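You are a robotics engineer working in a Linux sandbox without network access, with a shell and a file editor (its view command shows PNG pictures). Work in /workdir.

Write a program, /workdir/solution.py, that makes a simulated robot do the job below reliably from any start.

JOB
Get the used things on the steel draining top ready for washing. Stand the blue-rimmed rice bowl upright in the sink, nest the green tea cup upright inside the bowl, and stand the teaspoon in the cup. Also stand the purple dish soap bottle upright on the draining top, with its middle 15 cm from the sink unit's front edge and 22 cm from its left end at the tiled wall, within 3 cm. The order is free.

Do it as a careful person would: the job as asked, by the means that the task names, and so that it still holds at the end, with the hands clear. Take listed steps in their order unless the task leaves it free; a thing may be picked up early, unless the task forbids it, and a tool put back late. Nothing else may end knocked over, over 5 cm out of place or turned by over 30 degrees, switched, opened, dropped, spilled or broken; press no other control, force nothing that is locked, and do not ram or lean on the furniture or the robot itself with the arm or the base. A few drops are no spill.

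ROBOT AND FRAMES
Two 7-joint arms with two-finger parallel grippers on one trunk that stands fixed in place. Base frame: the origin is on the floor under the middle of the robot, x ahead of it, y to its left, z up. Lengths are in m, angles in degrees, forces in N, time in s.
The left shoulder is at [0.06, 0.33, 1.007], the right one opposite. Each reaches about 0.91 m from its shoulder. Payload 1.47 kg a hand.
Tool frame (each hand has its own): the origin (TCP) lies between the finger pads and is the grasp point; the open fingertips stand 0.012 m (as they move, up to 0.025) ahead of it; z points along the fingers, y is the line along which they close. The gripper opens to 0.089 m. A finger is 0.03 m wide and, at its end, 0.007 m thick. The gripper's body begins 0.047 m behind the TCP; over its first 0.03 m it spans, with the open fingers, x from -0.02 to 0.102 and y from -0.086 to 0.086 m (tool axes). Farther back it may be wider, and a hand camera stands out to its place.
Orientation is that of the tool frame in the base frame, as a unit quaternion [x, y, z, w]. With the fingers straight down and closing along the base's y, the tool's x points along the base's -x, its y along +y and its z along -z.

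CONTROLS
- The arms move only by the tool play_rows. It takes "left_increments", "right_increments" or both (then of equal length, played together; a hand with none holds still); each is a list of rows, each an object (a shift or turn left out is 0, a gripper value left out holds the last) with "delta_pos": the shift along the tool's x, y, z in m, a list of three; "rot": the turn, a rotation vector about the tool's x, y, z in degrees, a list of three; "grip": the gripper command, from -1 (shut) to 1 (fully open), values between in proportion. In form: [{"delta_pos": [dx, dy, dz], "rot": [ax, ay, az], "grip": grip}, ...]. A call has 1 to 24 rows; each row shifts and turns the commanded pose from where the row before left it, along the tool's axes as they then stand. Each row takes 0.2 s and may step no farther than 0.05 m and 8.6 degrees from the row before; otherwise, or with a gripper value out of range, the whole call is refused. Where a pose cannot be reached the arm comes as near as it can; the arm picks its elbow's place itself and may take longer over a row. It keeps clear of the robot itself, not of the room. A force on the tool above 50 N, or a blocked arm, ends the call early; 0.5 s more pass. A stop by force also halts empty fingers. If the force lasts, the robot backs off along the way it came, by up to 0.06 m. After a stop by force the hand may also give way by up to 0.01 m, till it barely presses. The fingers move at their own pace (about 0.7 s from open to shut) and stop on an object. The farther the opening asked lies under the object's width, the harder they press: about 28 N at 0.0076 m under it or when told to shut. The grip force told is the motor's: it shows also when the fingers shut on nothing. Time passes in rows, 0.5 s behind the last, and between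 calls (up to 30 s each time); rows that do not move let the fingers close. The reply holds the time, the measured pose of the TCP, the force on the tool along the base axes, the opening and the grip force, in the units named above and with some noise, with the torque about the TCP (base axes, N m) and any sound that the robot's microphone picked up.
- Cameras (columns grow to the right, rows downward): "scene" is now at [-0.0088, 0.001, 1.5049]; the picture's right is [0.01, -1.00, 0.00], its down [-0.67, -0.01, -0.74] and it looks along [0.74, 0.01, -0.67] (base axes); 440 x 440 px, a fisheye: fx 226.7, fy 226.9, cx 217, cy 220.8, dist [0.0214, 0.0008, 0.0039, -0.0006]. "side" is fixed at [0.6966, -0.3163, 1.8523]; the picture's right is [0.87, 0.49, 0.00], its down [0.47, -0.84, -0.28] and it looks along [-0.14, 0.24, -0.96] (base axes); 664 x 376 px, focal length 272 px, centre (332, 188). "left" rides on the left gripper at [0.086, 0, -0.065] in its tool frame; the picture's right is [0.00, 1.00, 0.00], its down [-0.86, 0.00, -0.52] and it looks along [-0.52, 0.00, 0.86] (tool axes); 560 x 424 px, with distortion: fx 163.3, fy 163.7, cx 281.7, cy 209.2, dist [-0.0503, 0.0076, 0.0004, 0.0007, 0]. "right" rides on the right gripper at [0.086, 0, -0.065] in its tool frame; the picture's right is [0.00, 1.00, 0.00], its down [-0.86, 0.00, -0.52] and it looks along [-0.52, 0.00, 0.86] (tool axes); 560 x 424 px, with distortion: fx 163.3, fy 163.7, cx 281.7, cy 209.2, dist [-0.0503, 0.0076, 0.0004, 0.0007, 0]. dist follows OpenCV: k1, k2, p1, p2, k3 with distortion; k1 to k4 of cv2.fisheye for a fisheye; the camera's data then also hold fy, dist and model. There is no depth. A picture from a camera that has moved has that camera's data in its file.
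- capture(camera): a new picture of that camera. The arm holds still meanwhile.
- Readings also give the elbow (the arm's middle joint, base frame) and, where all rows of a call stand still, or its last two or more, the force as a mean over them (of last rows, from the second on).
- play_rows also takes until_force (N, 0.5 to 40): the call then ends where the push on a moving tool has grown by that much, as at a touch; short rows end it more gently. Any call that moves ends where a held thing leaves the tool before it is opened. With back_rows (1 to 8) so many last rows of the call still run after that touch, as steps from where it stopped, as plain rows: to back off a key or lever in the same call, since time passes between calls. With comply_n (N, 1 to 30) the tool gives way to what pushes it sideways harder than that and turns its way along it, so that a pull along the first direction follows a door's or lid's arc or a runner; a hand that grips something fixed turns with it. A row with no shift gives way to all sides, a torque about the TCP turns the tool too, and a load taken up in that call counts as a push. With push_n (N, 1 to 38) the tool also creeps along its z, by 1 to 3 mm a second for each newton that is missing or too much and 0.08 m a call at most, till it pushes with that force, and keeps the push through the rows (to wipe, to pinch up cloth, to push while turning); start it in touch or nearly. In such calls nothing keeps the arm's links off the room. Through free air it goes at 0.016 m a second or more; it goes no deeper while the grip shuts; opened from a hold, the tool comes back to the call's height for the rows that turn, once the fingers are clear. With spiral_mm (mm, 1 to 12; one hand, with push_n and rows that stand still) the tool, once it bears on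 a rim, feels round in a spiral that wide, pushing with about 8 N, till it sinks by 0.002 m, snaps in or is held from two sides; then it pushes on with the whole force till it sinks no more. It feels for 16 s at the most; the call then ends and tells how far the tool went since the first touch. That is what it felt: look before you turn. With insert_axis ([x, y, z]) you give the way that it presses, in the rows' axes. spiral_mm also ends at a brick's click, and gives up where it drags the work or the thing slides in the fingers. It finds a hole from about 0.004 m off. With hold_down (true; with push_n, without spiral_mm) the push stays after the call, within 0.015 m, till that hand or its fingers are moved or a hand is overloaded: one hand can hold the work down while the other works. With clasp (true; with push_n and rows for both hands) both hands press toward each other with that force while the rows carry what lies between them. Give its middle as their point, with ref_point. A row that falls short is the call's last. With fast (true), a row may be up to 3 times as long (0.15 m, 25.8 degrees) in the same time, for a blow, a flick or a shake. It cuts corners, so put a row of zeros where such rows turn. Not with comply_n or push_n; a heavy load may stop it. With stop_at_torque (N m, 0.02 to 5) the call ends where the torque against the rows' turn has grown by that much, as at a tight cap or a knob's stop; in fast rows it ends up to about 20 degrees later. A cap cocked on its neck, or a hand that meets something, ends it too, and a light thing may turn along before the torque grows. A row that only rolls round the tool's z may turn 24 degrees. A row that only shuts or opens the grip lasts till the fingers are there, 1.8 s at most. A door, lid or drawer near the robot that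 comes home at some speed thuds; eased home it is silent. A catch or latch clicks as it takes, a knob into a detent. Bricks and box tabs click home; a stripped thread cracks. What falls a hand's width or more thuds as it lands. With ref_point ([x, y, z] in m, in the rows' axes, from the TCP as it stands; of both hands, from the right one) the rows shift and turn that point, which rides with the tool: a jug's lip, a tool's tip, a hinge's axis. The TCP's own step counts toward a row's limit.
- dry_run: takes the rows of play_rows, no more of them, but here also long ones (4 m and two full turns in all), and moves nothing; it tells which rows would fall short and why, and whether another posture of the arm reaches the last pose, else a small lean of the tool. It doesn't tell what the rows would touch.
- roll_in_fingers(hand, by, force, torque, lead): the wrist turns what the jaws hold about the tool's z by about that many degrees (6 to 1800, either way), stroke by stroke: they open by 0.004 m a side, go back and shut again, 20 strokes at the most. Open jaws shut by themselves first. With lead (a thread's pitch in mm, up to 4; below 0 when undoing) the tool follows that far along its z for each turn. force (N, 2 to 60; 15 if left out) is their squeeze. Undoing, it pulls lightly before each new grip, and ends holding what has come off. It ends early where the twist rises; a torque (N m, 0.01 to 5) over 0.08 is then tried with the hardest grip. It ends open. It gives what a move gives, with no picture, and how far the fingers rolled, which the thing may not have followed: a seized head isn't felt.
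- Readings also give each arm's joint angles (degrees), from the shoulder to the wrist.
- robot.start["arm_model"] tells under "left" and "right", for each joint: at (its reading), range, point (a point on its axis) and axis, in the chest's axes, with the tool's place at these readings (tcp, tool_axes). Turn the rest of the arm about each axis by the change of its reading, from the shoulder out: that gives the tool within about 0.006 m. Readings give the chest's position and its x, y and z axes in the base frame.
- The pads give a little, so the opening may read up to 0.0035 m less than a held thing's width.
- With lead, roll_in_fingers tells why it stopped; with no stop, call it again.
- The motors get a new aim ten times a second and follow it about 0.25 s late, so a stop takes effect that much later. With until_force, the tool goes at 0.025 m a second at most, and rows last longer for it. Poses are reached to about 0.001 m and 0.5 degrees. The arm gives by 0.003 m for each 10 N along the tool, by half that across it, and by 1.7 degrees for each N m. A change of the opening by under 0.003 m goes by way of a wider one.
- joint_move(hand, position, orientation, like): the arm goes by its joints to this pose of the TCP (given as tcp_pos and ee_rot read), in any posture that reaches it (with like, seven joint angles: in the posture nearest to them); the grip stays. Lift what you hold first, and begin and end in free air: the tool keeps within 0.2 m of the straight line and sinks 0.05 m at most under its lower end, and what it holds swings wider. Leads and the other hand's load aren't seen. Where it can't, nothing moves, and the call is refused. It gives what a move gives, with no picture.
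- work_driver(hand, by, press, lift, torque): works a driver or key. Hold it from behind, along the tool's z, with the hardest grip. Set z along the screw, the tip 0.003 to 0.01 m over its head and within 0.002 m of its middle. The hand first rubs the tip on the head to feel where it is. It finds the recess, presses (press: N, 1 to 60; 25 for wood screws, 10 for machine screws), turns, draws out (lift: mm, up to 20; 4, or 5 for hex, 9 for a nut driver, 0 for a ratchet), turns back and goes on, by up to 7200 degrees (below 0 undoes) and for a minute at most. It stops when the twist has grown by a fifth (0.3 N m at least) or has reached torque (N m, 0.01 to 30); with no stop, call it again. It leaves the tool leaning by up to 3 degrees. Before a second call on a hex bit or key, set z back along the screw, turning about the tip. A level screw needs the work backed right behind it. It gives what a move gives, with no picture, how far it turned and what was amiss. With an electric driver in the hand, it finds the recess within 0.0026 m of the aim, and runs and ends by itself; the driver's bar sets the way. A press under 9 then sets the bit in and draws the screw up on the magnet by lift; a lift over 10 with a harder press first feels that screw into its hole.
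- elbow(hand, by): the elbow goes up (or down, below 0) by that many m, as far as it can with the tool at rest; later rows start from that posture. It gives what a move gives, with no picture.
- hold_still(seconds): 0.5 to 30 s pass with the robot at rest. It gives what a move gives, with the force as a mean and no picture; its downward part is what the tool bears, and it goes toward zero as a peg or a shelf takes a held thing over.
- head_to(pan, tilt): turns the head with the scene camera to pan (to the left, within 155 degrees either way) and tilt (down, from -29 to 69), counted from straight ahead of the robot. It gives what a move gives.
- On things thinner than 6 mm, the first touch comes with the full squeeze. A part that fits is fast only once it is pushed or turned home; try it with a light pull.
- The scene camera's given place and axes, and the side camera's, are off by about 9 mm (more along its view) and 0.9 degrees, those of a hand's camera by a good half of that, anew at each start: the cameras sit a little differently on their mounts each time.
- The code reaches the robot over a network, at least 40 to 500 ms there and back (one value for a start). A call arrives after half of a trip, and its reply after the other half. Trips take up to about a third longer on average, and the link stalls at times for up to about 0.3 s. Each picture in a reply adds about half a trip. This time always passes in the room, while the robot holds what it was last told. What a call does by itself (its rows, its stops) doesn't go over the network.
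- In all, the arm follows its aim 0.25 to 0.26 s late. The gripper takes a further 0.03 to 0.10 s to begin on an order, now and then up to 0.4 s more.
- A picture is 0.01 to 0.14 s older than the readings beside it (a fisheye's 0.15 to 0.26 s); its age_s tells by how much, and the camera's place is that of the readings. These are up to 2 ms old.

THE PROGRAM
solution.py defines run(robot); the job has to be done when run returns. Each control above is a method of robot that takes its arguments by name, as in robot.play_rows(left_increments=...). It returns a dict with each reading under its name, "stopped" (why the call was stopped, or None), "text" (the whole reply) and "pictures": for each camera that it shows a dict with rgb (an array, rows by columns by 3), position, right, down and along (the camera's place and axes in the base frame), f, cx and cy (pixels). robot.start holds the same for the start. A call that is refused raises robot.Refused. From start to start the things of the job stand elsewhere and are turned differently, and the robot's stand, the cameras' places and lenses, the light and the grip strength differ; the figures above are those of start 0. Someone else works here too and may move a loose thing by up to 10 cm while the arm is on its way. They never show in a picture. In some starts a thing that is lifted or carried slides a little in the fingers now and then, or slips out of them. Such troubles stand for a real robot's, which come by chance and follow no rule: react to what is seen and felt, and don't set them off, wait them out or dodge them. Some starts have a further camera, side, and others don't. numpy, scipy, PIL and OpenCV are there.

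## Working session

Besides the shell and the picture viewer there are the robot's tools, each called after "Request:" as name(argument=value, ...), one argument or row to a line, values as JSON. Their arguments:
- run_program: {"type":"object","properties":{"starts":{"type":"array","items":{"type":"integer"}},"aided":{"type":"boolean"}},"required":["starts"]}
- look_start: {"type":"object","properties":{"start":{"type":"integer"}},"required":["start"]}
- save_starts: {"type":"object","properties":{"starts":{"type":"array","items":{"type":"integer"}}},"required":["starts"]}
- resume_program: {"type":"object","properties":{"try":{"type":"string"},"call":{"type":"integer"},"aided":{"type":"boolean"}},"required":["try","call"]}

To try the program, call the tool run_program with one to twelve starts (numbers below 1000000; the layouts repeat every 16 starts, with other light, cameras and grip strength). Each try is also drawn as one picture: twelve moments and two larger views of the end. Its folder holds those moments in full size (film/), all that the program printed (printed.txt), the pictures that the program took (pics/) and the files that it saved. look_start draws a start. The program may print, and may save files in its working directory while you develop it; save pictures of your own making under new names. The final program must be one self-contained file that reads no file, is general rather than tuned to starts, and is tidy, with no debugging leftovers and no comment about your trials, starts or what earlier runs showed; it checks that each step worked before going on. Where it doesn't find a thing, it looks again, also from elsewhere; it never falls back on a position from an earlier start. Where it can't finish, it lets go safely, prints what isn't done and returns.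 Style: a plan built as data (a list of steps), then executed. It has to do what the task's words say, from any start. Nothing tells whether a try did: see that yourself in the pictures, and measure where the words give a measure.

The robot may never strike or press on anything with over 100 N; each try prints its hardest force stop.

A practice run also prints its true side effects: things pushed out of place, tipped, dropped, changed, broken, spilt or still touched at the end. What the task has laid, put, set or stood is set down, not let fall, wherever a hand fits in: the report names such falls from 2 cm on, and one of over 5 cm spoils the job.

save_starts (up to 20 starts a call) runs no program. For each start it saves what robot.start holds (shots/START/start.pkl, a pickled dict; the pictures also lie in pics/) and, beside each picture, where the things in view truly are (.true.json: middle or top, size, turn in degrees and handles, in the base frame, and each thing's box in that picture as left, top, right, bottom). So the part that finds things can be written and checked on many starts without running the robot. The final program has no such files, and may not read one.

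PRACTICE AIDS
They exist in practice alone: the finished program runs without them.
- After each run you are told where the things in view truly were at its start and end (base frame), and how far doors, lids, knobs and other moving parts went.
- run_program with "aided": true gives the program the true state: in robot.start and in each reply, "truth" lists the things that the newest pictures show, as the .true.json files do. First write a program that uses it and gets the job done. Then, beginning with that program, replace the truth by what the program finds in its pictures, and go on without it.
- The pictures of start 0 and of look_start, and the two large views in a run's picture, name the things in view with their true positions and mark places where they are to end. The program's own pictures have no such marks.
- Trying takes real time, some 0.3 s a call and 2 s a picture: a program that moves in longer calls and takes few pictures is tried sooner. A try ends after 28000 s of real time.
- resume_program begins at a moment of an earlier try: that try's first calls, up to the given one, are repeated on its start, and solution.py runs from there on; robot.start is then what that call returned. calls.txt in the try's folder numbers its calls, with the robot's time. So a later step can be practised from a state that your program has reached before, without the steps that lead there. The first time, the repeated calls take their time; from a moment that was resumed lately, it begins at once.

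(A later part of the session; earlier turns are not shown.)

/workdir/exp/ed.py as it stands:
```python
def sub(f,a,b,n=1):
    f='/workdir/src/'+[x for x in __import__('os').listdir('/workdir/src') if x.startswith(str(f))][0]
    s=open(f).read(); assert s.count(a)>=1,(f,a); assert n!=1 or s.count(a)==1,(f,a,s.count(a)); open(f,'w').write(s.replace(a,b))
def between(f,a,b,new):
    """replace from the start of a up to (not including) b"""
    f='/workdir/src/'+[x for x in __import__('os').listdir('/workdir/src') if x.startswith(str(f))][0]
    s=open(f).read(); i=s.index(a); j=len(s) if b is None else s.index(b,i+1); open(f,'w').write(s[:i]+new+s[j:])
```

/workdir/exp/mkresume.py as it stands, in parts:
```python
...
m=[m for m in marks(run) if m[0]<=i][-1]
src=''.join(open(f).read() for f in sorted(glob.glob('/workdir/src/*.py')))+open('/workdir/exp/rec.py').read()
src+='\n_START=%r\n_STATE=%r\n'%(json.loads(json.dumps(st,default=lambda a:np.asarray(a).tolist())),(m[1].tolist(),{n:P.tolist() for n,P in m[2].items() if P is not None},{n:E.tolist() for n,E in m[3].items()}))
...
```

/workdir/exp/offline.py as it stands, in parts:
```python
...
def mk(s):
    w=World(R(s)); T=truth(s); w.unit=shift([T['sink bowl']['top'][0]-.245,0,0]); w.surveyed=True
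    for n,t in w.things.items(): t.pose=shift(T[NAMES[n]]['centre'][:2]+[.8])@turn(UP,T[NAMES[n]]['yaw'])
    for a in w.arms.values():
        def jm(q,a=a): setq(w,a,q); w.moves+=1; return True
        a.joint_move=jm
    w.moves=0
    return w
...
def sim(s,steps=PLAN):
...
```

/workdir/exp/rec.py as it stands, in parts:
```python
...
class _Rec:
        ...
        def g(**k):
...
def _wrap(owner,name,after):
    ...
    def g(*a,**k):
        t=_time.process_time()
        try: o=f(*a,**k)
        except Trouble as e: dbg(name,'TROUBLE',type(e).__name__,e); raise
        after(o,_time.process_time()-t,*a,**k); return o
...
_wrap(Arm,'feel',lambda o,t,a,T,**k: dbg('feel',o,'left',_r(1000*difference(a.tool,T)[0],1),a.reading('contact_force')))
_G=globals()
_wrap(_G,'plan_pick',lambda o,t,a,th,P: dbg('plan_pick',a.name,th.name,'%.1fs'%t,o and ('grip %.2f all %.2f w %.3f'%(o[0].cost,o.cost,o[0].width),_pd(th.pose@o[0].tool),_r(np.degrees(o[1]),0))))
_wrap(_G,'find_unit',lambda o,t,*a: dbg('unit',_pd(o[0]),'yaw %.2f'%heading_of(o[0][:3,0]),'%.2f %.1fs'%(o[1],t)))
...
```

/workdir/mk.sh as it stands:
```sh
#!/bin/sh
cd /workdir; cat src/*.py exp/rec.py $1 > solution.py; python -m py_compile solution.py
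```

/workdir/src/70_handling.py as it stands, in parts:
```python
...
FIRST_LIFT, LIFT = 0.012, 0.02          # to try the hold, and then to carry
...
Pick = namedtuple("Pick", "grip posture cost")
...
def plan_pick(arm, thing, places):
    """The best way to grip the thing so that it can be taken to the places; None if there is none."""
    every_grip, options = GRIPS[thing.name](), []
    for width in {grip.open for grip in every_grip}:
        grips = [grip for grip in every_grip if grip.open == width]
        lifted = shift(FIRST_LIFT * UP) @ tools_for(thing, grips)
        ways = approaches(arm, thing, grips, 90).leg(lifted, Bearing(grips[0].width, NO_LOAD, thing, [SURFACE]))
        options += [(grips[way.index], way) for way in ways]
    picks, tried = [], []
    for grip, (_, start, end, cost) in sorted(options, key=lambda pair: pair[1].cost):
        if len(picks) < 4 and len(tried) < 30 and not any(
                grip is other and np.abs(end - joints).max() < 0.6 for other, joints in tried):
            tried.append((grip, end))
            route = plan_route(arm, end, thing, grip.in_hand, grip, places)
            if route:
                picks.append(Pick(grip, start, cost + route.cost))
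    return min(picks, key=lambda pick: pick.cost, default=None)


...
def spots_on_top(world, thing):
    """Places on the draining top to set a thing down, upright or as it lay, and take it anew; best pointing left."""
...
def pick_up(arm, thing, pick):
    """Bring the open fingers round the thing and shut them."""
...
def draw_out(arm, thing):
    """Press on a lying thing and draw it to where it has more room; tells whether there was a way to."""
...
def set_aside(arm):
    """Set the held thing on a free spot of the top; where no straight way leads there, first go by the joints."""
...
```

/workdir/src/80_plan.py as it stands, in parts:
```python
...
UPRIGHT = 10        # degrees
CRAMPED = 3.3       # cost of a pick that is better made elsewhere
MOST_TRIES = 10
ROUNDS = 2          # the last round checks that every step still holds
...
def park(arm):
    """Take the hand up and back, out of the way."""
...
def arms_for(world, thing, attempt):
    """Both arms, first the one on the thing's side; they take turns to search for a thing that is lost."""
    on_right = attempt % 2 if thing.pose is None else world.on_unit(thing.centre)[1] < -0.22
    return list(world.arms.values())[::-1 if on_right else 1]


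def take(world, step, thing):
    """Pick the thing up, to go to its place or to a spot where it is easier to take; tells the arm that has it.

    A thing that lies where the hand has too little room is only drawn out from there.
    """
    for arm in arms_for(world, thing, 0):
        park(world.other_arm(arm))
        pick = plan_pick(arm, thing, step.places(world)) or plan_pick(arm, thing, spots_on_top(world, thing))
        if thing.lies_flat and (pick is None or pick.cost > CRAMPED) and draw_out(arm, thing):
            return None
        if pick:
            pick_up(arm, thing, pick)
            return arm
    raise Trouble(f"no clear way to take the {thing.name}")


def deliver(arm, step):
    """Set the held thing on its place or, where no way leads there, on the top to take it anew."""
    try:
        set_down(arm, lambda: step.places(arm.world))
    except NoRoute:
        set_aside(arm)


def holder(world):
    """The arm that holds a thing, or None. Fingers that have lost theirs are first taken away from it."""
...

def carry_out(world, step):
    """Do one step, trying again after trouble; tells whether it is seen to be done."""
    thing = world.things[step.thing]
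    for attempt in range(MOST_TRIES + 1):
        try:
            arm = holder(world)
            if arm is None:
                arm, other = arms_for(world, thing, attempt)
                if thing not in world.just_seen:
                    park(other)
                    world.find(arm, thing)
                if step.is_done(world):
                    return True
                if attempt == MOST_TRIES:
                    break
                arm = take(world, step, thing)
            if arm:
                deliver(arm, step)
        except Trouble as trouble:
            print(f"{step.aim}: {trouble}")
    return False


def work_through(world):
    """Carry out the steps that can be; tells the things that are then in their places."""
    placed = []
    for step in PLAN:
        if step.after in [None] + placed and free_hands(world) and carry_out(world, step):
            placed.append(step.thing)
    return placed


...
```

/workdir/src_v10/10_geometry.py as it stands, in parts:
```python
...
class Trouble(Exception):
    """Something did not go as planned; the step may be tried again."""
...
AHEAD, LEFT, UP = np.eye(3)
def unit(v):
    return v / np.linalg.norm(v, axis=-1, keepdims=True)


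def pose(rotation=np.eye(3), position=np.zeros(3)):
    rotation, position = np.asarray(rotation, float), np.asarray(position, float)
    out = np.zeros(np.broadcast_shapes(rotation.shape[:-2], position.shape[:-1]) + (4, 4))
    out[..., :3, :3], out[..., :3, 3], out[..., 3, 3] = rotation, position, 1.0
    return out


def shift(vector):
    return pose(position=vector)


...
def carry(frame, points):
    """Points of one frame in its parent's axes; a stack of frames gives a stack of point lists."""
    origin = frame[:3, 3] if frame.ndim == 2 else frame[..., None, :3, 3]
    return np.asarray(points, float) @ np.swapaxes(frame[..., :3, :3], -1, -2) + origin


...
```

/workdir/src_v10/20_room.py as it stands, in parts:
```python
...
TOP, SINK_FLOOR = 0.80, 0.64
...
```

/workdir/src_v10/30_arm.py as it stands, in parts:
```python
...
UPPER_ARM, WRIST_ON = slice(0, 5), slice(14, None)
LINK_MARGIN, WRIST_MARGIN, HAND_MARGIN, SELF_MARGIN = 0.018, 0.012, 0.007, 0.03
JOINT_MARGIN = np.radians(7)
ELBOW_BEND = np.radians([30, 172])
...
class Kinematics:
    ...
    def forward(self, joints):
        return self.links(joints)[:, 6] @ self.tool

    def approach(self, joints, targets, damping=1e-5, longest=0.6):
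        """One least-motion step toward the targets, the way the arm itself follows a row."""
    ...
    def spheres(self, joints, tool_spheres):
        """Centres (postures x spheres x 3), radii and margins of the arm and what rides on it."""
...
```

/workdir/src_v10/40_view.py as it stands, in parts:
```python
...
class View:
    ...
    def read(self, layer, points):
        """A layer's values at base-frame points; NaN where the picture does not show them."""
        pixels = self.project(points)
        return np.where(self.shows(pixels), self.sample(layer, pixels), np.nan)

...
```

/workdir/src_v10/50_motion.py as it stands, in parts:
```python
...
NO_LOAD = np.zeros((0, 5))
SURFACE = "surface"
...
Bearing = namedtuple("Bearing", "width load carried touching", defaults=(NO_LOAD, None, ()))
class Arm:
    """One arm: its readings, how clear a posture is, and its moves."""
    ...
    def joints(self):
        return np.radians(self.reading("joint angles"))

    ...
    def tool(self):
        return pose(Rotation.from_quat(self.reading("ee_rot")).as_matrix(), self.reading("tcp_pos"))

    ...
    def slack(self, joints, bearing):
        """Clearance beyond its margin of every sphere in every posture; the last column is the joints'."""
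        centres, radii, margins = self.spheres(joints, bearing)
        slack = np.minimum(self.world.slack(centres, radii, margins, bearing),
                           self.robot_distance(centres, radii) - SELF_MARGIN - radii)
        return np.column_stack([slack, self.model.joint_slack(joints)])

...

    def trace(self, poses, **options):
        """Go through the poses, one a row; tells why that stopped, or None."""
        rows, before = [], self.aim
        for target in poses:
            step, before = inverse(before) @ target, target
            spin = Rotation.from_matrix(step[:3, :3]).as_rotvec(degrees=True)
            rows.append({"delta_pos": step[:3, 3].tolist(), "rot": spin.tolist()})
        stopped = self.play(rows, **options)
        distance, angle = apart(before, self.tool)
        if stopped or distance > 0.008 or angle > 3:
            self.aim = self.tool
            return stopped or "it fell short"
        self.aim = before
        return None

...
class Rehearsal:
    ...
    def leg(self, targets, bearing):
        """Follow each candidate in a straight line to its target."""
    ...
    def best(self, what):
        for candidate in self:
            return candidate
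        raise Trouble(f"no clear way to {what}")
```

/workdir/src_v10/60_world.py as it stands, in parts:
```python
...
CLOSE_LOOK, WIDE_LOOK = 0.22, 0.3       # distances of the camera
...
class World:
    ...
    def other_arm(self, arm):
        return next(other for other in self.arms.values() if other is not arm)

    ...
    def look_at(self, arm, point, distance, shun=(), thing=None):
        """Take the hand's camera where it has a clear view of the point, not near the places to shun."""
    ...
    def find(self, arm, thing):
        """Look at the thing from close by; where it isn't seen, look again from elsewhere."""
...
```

View /workdir/runs/013_start32/film.png

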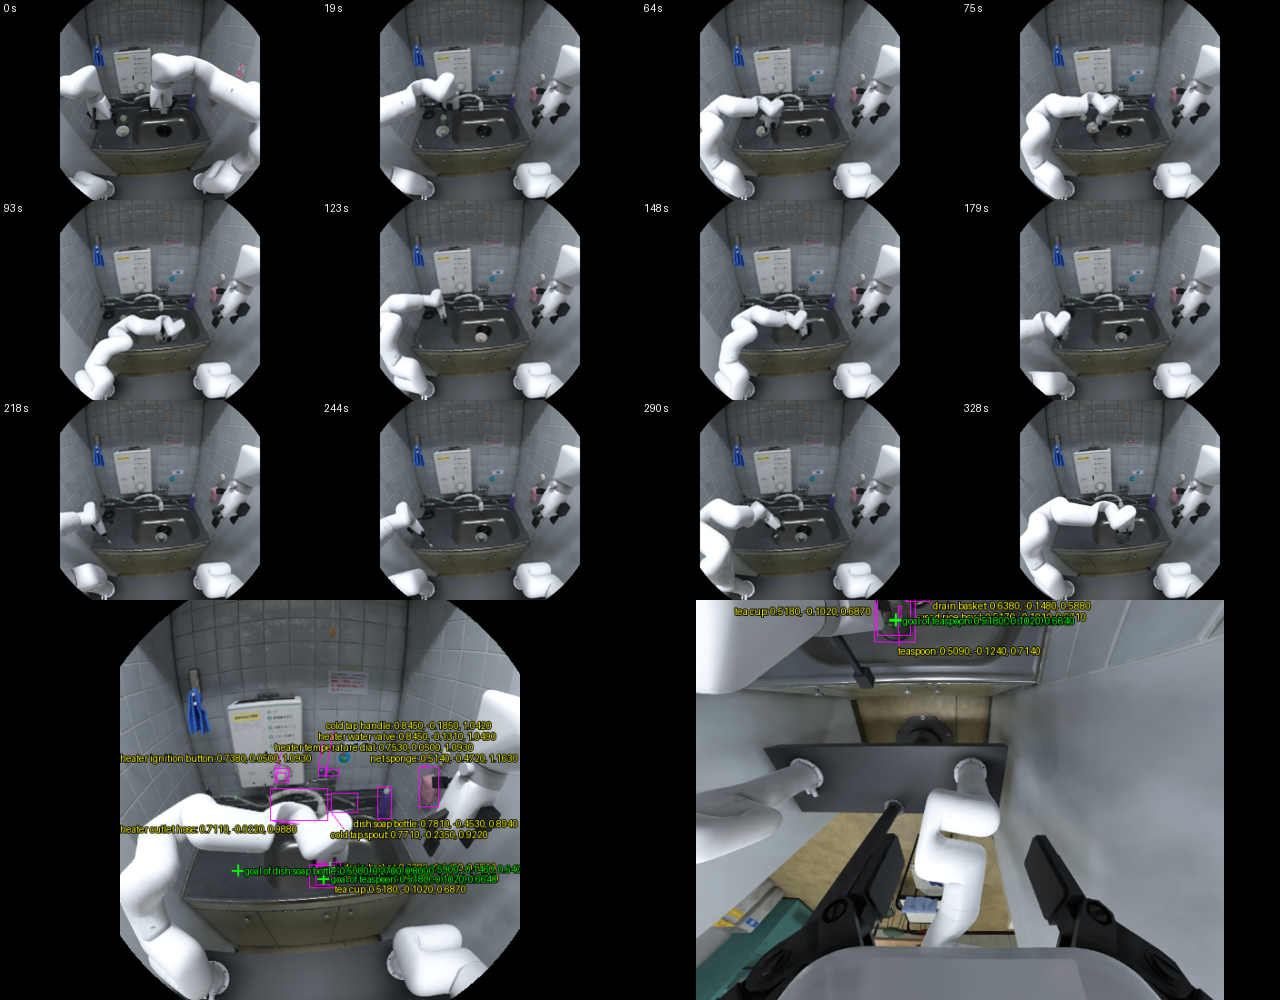

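```bash
cd /workdir && python - <<'E'
import sys; sys.path.insert(0,'exp')
from ed import *
sub(50,'''    def trace(self, poses, **options):
        """Go through the poses, one a row; tells why that stopped, or None."""
        rows, before = [], self.aim
''','''    def links_clear(self, poses):
        """Whether the arm's links, whose touch is not felt, keep off everything on the way through these poses."""
        postures = [self.joints[None]]
        for target in poses:
            postures.append(self.model.approach(self.model.approach(postures[-1], target[None]), target[None]))
        centres, radii, _ = self.model.spheres(np.vstack(postures), NO_LOAD)
        gaps = self.world.slack(centres, radii, 0, self.bearing)
        return (gaps >= np.minimum(gaps[0] - 0.002, LEAST_GAP)).all()

    def trace(self, poses, **options):
        """Go through the poses, one a row; tells why that stopped, or None."""
        if not self.links_clear(poses):
            raise Trouble(f"the {self.name} arm has no room to go on")
        rows, before = [], self.aim
''')
sub(30,'''LINK_MARGIN, WRIST_MARGIN, HAND_MARGIN, SELF_MARGIN = 0.018, 0.012, 0.007, 0.03
''','''LINK_MARGIN, WRIST_MARGIN, HAND_MARGIN, SELF_MARGIN = 0.018, 0.012, 0.007, 0.03     # when a move is planned
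LEAST_GAP = 0.003                                                                   # when it is made
''')
sub(70,'''can be taken to the places; None if there is none."""''','''can be taken to the places; without a grip if there is none."""''')
sub(70,'''key=lambda pick: pick.cost, default=None)''','''key=lambda pick: pick.cost, default=Pick(None, None, np.inf))''')
between(80,'def take(','def deliver','''def move(world, step, thing, attempt):
    """Take the thing to its place or, where that is awkward, to a spot from where it is easier.

    A thing that lies where the hand has too little room is only drawn out from there.
    """
    for arm in arms_for(world, thing, 0):
        park(world.other_arm(arm))
        pick = direct = plan_pick(arm, thing, step.places(world))
        if direct.cost > AWKWARD:
            aside = plan_pick(arm, thing, spots_on_top(world, thing))
            pick = aside if aside.cost + 1 + attempt / 3 < direct.cost else direct
        if thing.lies_flat and pick.cost > CRAMPED and draw_out(arm, thing):
            return
        if pick.grip:
            pick_up(arm, thing, pick)
            if pick is direct:
                deliver(arm, step)
            else:
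                set_aside(arm)
            return
    raise Trouble(f"no clear way to take the {thing.name}")


''')
between(80,'def carry_out','def work_through','''def carry_out(world, step):
    """Do one step, trying again after trouble; tells whether it is seen to be done."""
    thing = world.things[step.thing]
    for attempt in range(MOST_TRIES + 1):
        try:
            arm = holder(world)
            if arm:
                deliver(arm, step)
                continue
            arm, other = arms_for(world, thing, attempt)
            if thing not in world.just_seen:
                park(other)
                world.find(arm, thing)
            if step.is_done(world):
                return True
            if attempt < MOST_TRIES:
                move(world, step, thing, attempt)
        except Trouble as trouble:
            print(f"{step.aim}: {trouble}")
    return False


''')
sub(80,'''CRAMPED = 3.3       # cost of a pick that is better made elsewhere
''','''AWKWARD = 3.0       # cost of a pick for which other ways are weighed
CRAMPED = 3.3       # cost of a pick that is better made elsewhere
''')
s=open('exp/rec.py').read()
s=s.replace("o and ('grip %.2f","o.grip and ('grip %.2f")
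s=s.replace("_G=globals()","_wrap(Arm,'trace',lambda *a,**k: None)\n_G=globals()")
open('exp/rec.py','w').write(s)
E
cat exp/offline.py | head -70; cat /tmp/d2.py
```

```text
# offline planning check with true poses and a kinematic stand-in
exec(open('/workdir/dev.py').read())
NAMES={'bowl':'used rice bowl','cup':'tea cup','spoon':'teaspoon','bottle':'dish soap bottle'}
class R:
    class Refused(Exception): pass
    def __init__(s,n): s.start=start(n)
def setq(w,a,q):
    T=a.model.forward(q[None])[0]; w.readings.update({a.name+'_joint angles':np.degrees(q),a.name+'_tcp_pos':T[:3,3],a.name+'_ee_rot':Rotation.from_matrix(T[:3,:3]).as_quat()}); a.aim=T
def mk(s):
    w=World(R(s)); T=truth(s); w.unit=shift([T['sink bowl']['top'][0]-.245,0,0]); w.surveyed=True
    for n,t in w.things.items(): t.pose=shift(T[NAMES[n]]['centre'][:2]+[.8])@turn(UP,T[NAMES[n]]['yaw'])
    for a in w.arms.values():
        def jm(q,a=a): setq(w,a,q); w.moves+=1; return True
        a.joint_move=jm
    w.moves=0
    return w
def desc(T): return 'h%4d tilt%3d'%(heading_of(T[:3,0]),180-tilt_of(T))
def sim(s,steps=PLAN):
    w=mk(s)
    for st in steps:
        th=w.things[st.thing]
        for k in range(4):
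            t=time.time(); a=arms_for(w,th,0)[0]; park(w.other_arm(a)); P=st.places(w); plan=plan_pick(a,th,P); tag=''
            if plan is None: P=spots_on_top(w,th); plan=plan_pick(a,th,P); tag='STAGED'
            if (plan is None or plan.cost>CRAMPED) and th.lies_flat:
                G=presses(th); pr=approaches(a,th,G,60); tools=th.pose@np.array([g.tool for g in G]); done=False
                for mv in roomier_shifts(w,th):
                    for way in copy.copy(pr).leg(mv@tools,Bearing(0,NO_LOAD,th,[SURFACE])):
                        print(s,th.name,'DRAW',mv[:2,3],'cost %.2f %.2f'%(G[way.index].cost,way.cost),desc(tools[way.index]),'%.0fs'%(time.time()-t)); th.pose=mv@th.pose; done=True; break
                    if done: break
                if done: continue
            if plan is None: print(s,th.name,'NO PLAN %.0fs'%(time.time()-t)); th.pose=st.places(w).poses[0]; break
            g,q,_=plan; w.readings[a.name+'_opening']=g.open; w.moves=0; a.travel(q)
            c=Rehearsal.going_on(a,q,np.zeros(1)).leg((th.pose@g.tool)[None],Bearing(g.open,touching=[SURFACE,th.name])).best('x')
            r=plan_route(a,c.end,th,g.in_hand,g,P)
            print(s,th.name,tag,'grip %.2f w%.3f'%(g.cost,g.width),desc(th.pose@g.tool),'all %.2f'%plan.cost,np.degrees(c.end).round().astype(int).tolist(),'->',desc(r.down),'route %.2f lift %.2f'%(r.cost,r.stops[1][2,3]-(th.pose@g.tool)[2,3]),'jm',w.moves,'%.0fs'%(time.time()-t),flush=True)
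            th.pose=r.down@g.in_hand
            re=Rehearsal.going_on(a,c.end,np.zeros(1))
            q=c.end
            for T in (*r.stops,r.down,r.down@shift(-STANDOFF*UP)):
                o=a.model.forward(q[None])[0]
                for u in np.linspace(0,1,20): q=a.model.approach(q[None],blend(o,T,u)[None])[0]
            setq(w,a,q)
            if not tag: break
if __name__=='__main__':
    for s in map(int,sys.argv[1:]):
        try: sim(s)
        except Trouble as e: print(s,'TROUBLE',e)
exec(open('/workdir/exp/offline.py').read().split("if __name__")[0])
def simspoon(s):
    w=mk(s); w.bowl.pose=in_sink(w).poses[0]; w.cup.pose=in_bowl(w).poses[0]
    global mk0
    return w
mk0=mk
def mk(s):
    w=mk0(s); w.bowl.pose=in_sink(w).poses[0]; w.cup.pose=in_bowl(w).poses[0]
    print(s,'unit %.3f'%w.unit[0,3],'spoon',w.on_unit(w.spoon.pose[:3,3])[:2],round(heading_of(w.spoon.pose[:3,0]))); return w
for s in map(int,sys.argv[1:]): sim(s,PLAN[2:3])
```

```bash
cd /workdir && python - <<'E'
s=open('exp/offline.py').read()
s=s.replace("""            if plan is None: P=spots_on_top(w,th); plan=plan_pick(a,th,P); tag='STAGED'
            if (plan is None or plan.cost>CRAMPED) and th.lies_flat:""","""            if plan.cost>AWKWARD:
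                P2=spots_on_top(w,th); p2=plan_pick(a,th,P2); print(s,th.name,'direct %.2f aside %.2f'%(plan.cost,p2.cost))
                if p2.cost+1+k/3<plan.cost: P,plan,tag=P2,p2,'STAGED'
            if plan.cost>CRAMPED and th.lies_flat:""")
s=s.replace("if plan is None: print","if plan.grip is None: print")
s=s.replace("touching=[SURFACE,th.name])).best('x')","touching=[SURFACE,th.name])).leg((shift(FIRST_LIFT*UP)@th.pose@g.tool)[None],Bearing(g.width,NO_LOAD,th,[SURFACE])).best('x')")
s=s.replace("for k in range(4):","for k in range(5):")
open('exp/offline.py','w').write(s)
E
(python exp/offline.py 0 1 2 3 4 5 6 7 > /tmp/o1.txt 2>&1 &) ; python exp/offline.py 8 9 10 11 12 13 14 15 > /tmp/o2.txt 2>&1; sleep 20; cat /tmp/o1.txt /tmp/o2.txt | grep -v "bowl  grip\|cup  grip" | cut -c1-170; grep -h "bowl  grip\|cup  grip" /tmp/o?.txt | awk '{print $2,$9,$10}' | grep -o "^[a-z]* \|[0-9]\.[0-9][0-9]" | tr '\n' ' '
```

```text
0 spoon direct inf aside 6.37
0 spoon DRAW [ 0.05   -0.0866] cost 0.30 0.76 h   0 tilt 29 2s
0 spoon direct 5.61 aside 2.41
0 spoon STAGED grip 0.80 w0.008 h  40 tilt 20 all 2.41 [-80, -13, 81, 150, -2, 17, 43] -> h -90 tilt 19 route 1.06 lift 0.03 jm 2 9s
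0 spoon  grip 0.08 w0.008 h  89 tilt 20 all 1.72 [-3, 3, 28, 136, -25, 53, 132] -> h  59 tilt 48 route 1.28 lift 0.03 jm 3 5s
0 bottle direct 3.66 aside 3.80
0 bottle  grip 2.00 w0.026 h -64 tilt 59 all 3.66 [12, 39, -13, 78, -61, 56, 102] -> h  20 tilt 59 route 0.92 lift 0.03 jm 2 8s
1 spoon  grip 0.08 w0.008 h  99 tilt 30 all 1.75 [20, 31, 1, 97, -28, 71, 134] -> h  80 tilt 38 route 1.21 lift 0.03 jm 3 6s
1 bottle  grip 0.27 w0.058 h -62 tilt 59 all 1.97 [12, 32, -10, 92, -70, 51, 112] -> h   9 tilt 59 route 0.96 lift 0.03 jm 2 6s
2 spoon  grip 0.22 w0.008 h  -3 tilt 12 all 2.31 [18, 9, -13, 133, 4, 26, -1] -> h  80 tilt 56 route 1.46 lift 0.03 jm 1 5s
2 bottle direct 3.79 aside 6.11
2 bottle  grip 2.00 w0.026 h 133 tilt 59 all 3.79 [3, 42, -7, 73, -67, 38, -87] -> h-160 tilt 59 route 0.93 lift 0.03 jm 2 12s
3 spoon direct inf aside inf
3 spoon DRAW [-0.035  -0.0606] cost 0.30 0.88 h  20 tilt 29 0s
3 spoon direct 3.31 aside 2.16
3 spoon  grip 0.23 w0.008 h 178 tilt 30 all 3.31 [48, 21, -58, 124, 10, 75, 160] -> h  59 tilt 38 route 2.10 lift 0.03 jm 2 8s
3 bottle direct 3.99 aside 6.56
3 bottle  grip 2.00 w0.026 h  86 tilt 59 all 3.99 [-4, 10, 14, 116, -60, 84, -52] -> h-140 tilt 59 route 1.24 lift 0.03 jm 2 14s
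4 spoon direct inf aside 2.95
4 spoon STAGED grip 0.95 w0.008 h   0 tilt 29 all 2.95 [24, 17, -17, 134, -7, 1, 17] -> h -60 tilt 30 route 1.17 lift 0.03 jm 1 8s
4 spoon  grip 0.08 w0.008 h 119 tilt 20 all 1.78 [21, 11, 0, 124, -14, 61, 150] -> h  59 tilt 48 route 1.24 lift 0.03 jm 3 6s
4 bottle  grip 0.27 w0.058 h 101 tilt 59 all 2.77 [-6, 22, 14, 107, -73, 71, -56] -> h-150 tilt 59 route 1.37 lift 0.03 jm 2 6s
5 spoon  grip 0.37 w0.008 h  -3 tilt 12 all 2.21 [26, 12, -20, 130, 8, 27, -3] -> h  59 tilt 56 route 1.37 lift 0.03 jm 1 4s
5 bottle  grip 0.37 w0.058 h -90 tilt 45 all 2.84 [11, 37, -11, 78, -41, 74, 107] -> h  29 tilt 45 route 1.26 lift 0.03 jm 2 6s
6 spoon  grip 0.37 w0.008 h  19 tilt 12 all 2.38 [-8, -13, 15, 157, -5, 24, 31] -> h  80 tilt 56 route 1.45 lift 0.03 jm 1 4s
6 bottle  grip 0.37 w0.040 h 125 tilt 45 all 2.62 [0, 36, -3, 82, -51, 44, -95] -> h-160 tilt 45 route 1.13 lift 0.03 jm 2 5s
7 spoon direct inf aside 2.62
7 spoon STAGED grip 0.75 w0.008 h -89 tilt 20 all 2.62 [22, 13, -26, 127, -22, 42, -78] -> h  59 tilt 19 route 1.27 lift 0.03 jm 3 11s
7 spoon  grip 0.08 w0.008 h  59 tilt 30 all 1.60 [2, 6, 24, 136, -47, 47, 122] -> h  59 tilt 38 route 1.23 lift 0.03 jm 1 6s
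7 bottle  grip 0.37 w0.040 h  86 tilt 45 all 2.98 [1, 38, 3, 75, -47, 80, -68] -> h-160 tilt 45 route 1.24 lift 0.10 jm 2 7s
8 spoon  grip 0.08 w0.008 h 132 tilt 30 all 1.79 [36, 17, -32, 121, -12, 67, 143] -> h  80 tilt 38 route 1.31 lift 0.03 jm 2 6s
8 bottle  grip 0.00 w0.058 h 142 tilt 59 all 1.81 [5, 33, -11, 93, -86, 25, -71] -> h-170 tilt 59 route 1.03 lift 0.03 jm 2 5s
9 spoon direct 3.78 aside 2.50
9 spoon STAGED grip 0.37 w0.008 h -17 tilt 12 all 2.50 [-71, -13, 63, 150, 35, 29, -54] -> h  89 tilt 11 route 1.31 lift 0.03 jm 2 12s
9 spoon  grip 0.08 w0.008 h  89 tilt 30 all 1.66 [3, 13, 17, 125, -37, 60, 134] -> h  80 tilt 38 route 1.26 lift 0.03 jm 2 7s
9 bottle direct 3.43 aside 3.85
9 bottle  grip 2.00 w0.026 h -53 tilt 59 all 3.43 [3, 36, -3, 81, -72, 47, 101] -> h  19 tilt 59 route 0.82 lift 0.03 jm 3 10s
10 spoon direct inf aside 2.96
10 spoon STAGED grip 0.90 w0.008 h -88 tilt 20 all 2.96 [5, 30, -6, 99, -21, 54, -75] -> h  89 tilt 19 route 1.13 lift 0.03 jm 3 7s
10 spoon  grip 0.08 w0.008 h  89 tilt 30 all 1.59 [29, 25, -6, 107, -28, 64, 130] -> h  80 tilt 38 route 1.19 lift 0.03 jm 1 6s
10 bottle direct 3.66 aside 8.57
10 bottle  grip 0.27 w0.058 h -76 tilt 59 all 3.66 [3, 43, 2, 75, -68, 70, 111] -> h  30 tilt 59 route 1.65 lift 0.10 jm 3 22s
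11 spoon direct inf aside 2.89
11 spoon STAGED grip 0.90 w0.008 h -98 tilt 20 all 2.89 [34, 15, -39, 128, -17, 38, -89] -> h  59 tilt 19 route 1.34 lift 0.03 jm 3 11s
11 spoon  grip 0.08 w0.008 h  59 tilt 30 all 1.56 [16, 5, 10, 136, -45, 46, 121] -> h  59 tilt 38 route 1.21 lift 0.03 jm 1 6s
11 bottle direct 3.44 aside 4.85
11 bottle  grip 2.00 w0.026 h -64 tilt 59 all 3.44 [6, 35, -1, 82, -69, 60, 106] -> h  25 tilt 59 route 0.85 lift 0.03 jm 3 16s
12 spoon  grip 0.23 w0.008 h -17 tilt 20 all 2.48 [-30, -6, 33, 153, 33, 15, -44] -> h  59 tilt 48 route 1.62 lift 0.03 jm 2 5s
12 bottle direct 3.79 aside 4.70
12 bottle  grip 2.00 w0.026 h -53 tilt 59 all 3.79 [2, 26, 6, 97, -78, 53, 109] -> h  29 tilt 59 route 1.09 lift 0.03 jm 3 12s
13 TROUBLE no clear way for the left arm
14 spoon direct inf aside 2.50
14 spoon STAGED grip 0.90 w0.008 h -68 tilt 20 all 2.50 [17, 23, -23, 111, -12, 54, -65] -> h  89 tilt 19 route 1.12 lift 0.03 jm 2 11s
14 spoon  grip 0.08 w0.008 h  89 tilt 20 all 1.59 [33, 22, -14, 112, -17, 55, 120] -> h  80 tilt 48 route 1.23 lift 0.03 jm 1 5s
14 bottle  grip 0.27 w0.058 h -62 tilt 59 all 2.02 [0, 34, 6, 89, -77, 57, 112] -> h   9 tilt 59 route 0.98 lift 0.03 jm 3 6s
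15 spoon direct 4.21 aside 2.71
15 spoon STAGED grip 0.08 w0.008 h 157 tilt 19 all 2.71 [29, 36, -43, 98, 13, 71, 139] -> h  89 tilt 19 route 1.18 lift 0.03 jm 3 8s
15 spoon  grip 0.08 w0.008 h  89 tilt 20 all 1.51 [15, 4, 10, 134, -24, 53, 131] -> h  59 tilt 48 route 1.21 lift 0.03 jm 1 6s
15 bottle direct 3.82 aside 6.87
15 bottle  grip 2.00 w0.026 h -84 tilt 59 all 3.82 [3, 25, 6, 96, -65, 78, 118] -> h  19 tilt 59 route 1.02 lift 0.03 jm 3 10s
bowl  cup  bowl  0.93 cup  1.60 bowl  1.14 cup  bowl  cup  bowl  cup  bowl  0.99 cup  bowl  0.91 cup  bowl  cup  bowl  0.93 cup  bowl  0.95 cup  bowl  cup  bowl  cup  bowl  cup  bowl  cup  bowl  cup  
```

```bash
cd /workdir && grep "^13" /tmp/o2.txt | cut -c1-170; cat > /tmp/e13.py <<'E'
exec(open('/workdir/exp/offline.py').read().split("if __name__")[0])
_t=Arm.joint_path
def jp(a,goal):
    try: return _t(a,goal)
    except Trouble:
        e=a.slack(np.array([a.joints,goal]),a.bearing); print(np.degrees([a.joints,goal]).round(),e.min(1),e.argmin(1),a.tool[:3,3],a.model.forward(goal[None])[0,:3,3]); raise
Arm.joint_path=jp
sim(13)
E
python /tmp/e13.py 2>&1 | cut -c1-170 | grep -v "^  "
```

```text
13 TROUBLE no clear way for the left arm
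[[-54. -40.  37. 106.  23. 106. 162.]
 [-14. -15.  45. 137. -14.  62.  27.]] [-0.0654  0.043 ] [18 44] [0.3727 0.2744 1.1741] [0.401  0.208  0.9212]
Traceback (most recent call last):
Trouble: no clear way for the left arm
```

```bash
cd /workdir && cat > /tmp/e14.py <<'E'
exec(open('/workdir/exp/offline.py').read().split("if __name__")[0])
for s in map(int,sys.argv[1:]):
    bad=0; t=time.time()
    for seed in range(6):
        w=mk(s); w.surveyed=False; w.random=np.random.default_rng(seed); w.picture=lambda a: None
        for th in w.things.values(): th.pose=None
        l,r=w.arms.values()
        e=[a.slack(a.joints[None],a.bearing)[0] for a in (l,r)]
        try:
            w.look_at(r,carry(w.unit,(0.22,-0.25,0.78)),WIDE_LOOK); park(r)
            for spot in ((0.22,-0.03,0.78),(0.18,0.3,TOP)): w.look_at(l,carry(w.unit,spot),WIDE_LOOK)
        except Trouble as x: bad+=1; print(s,seed,x)
    print(s,'unit %.3f'%w.unit[0,3],'start slack',[(round(x.min(),3),int(x.argmin())) for x in e],'bad',bad,'%.0fs'%(time.time()-t),flush=True)
E
(python /tmp/e14.py 0 1 2 3 4 5 6 7 > /tmp/o1.txt 2>&1 &) ; python /tmp/e14.py 8 9 10 11 12 13 14 15 > /tmp/o2.txt 2>&1; sleep 5; cat /tmp/o1.txt /tmp/o2.txt | sed 's/np.float64//g'
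```

```text
0 unit 0.345 start slack [((-0.032), 5), ((0.01), 5)] bad 0 11s
1 unit 0.345 start slack [((-0.05), 18), ((0.018), 5)] bad 0 12s
2 unit 0.395 start slack [((-0.028), 5), ((0.001), 5)] bad 0 8s
3 unit 0.245 start slack [((-0.006), 24), ((0.056), 5)] bad 0 7s
4 unit 0.295 start slack [((-0.059), 18), ((0.062), 5)] bad 0 11s
5 unit 0.295 start slack [((-0.025), 5), ((-0.01), 5)] bad 0 9s
6 unit 0.345 start slack [((-0.03), 5), ((0.028), 5)] bad 0 8s
7 unit 0.345 start slack [((-0.035), 18), ((0.049), 5)] bad 0 9s
8 unit 0.345 start slack [((-0.021), 5), ((0.002), 5)] bad 0 8s
9 unit 0.345 start slack [((-0.022), 5), ((0.005), 5)] bad 0 9s
10 unit 0.345 start slack [((0.001), 3), ((0.055), 5)] bad 0 10s
11 unit 0.345 start slack [((-0.023), 18), ((0.063), 5)] bad 0 8s
12 unit 0.295 start slack [((-0.062), 18), ((0.061), 5)] bad 0 10s
13 5 no clear way for the left arm
13 unit 0.295 start slack [((-0.085), 18), ((0.038), 5)] bad 1 15s
14 unit 0.345 start slack [((-0.025), 18), ((0.015), 5)] bad 0 11s
15 unit 0.295 start slack [((-0.076), 18), ((0.059), 5)] bad 0 11s
```

```bash
cd /workdir && ./mk.sh && python -c "import ast;ast.parse(open('solution.py').read())" && (python -m pyflakes solution.py 2>&1 | head)
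```

```text
python3.13: No module named pyflakes
```

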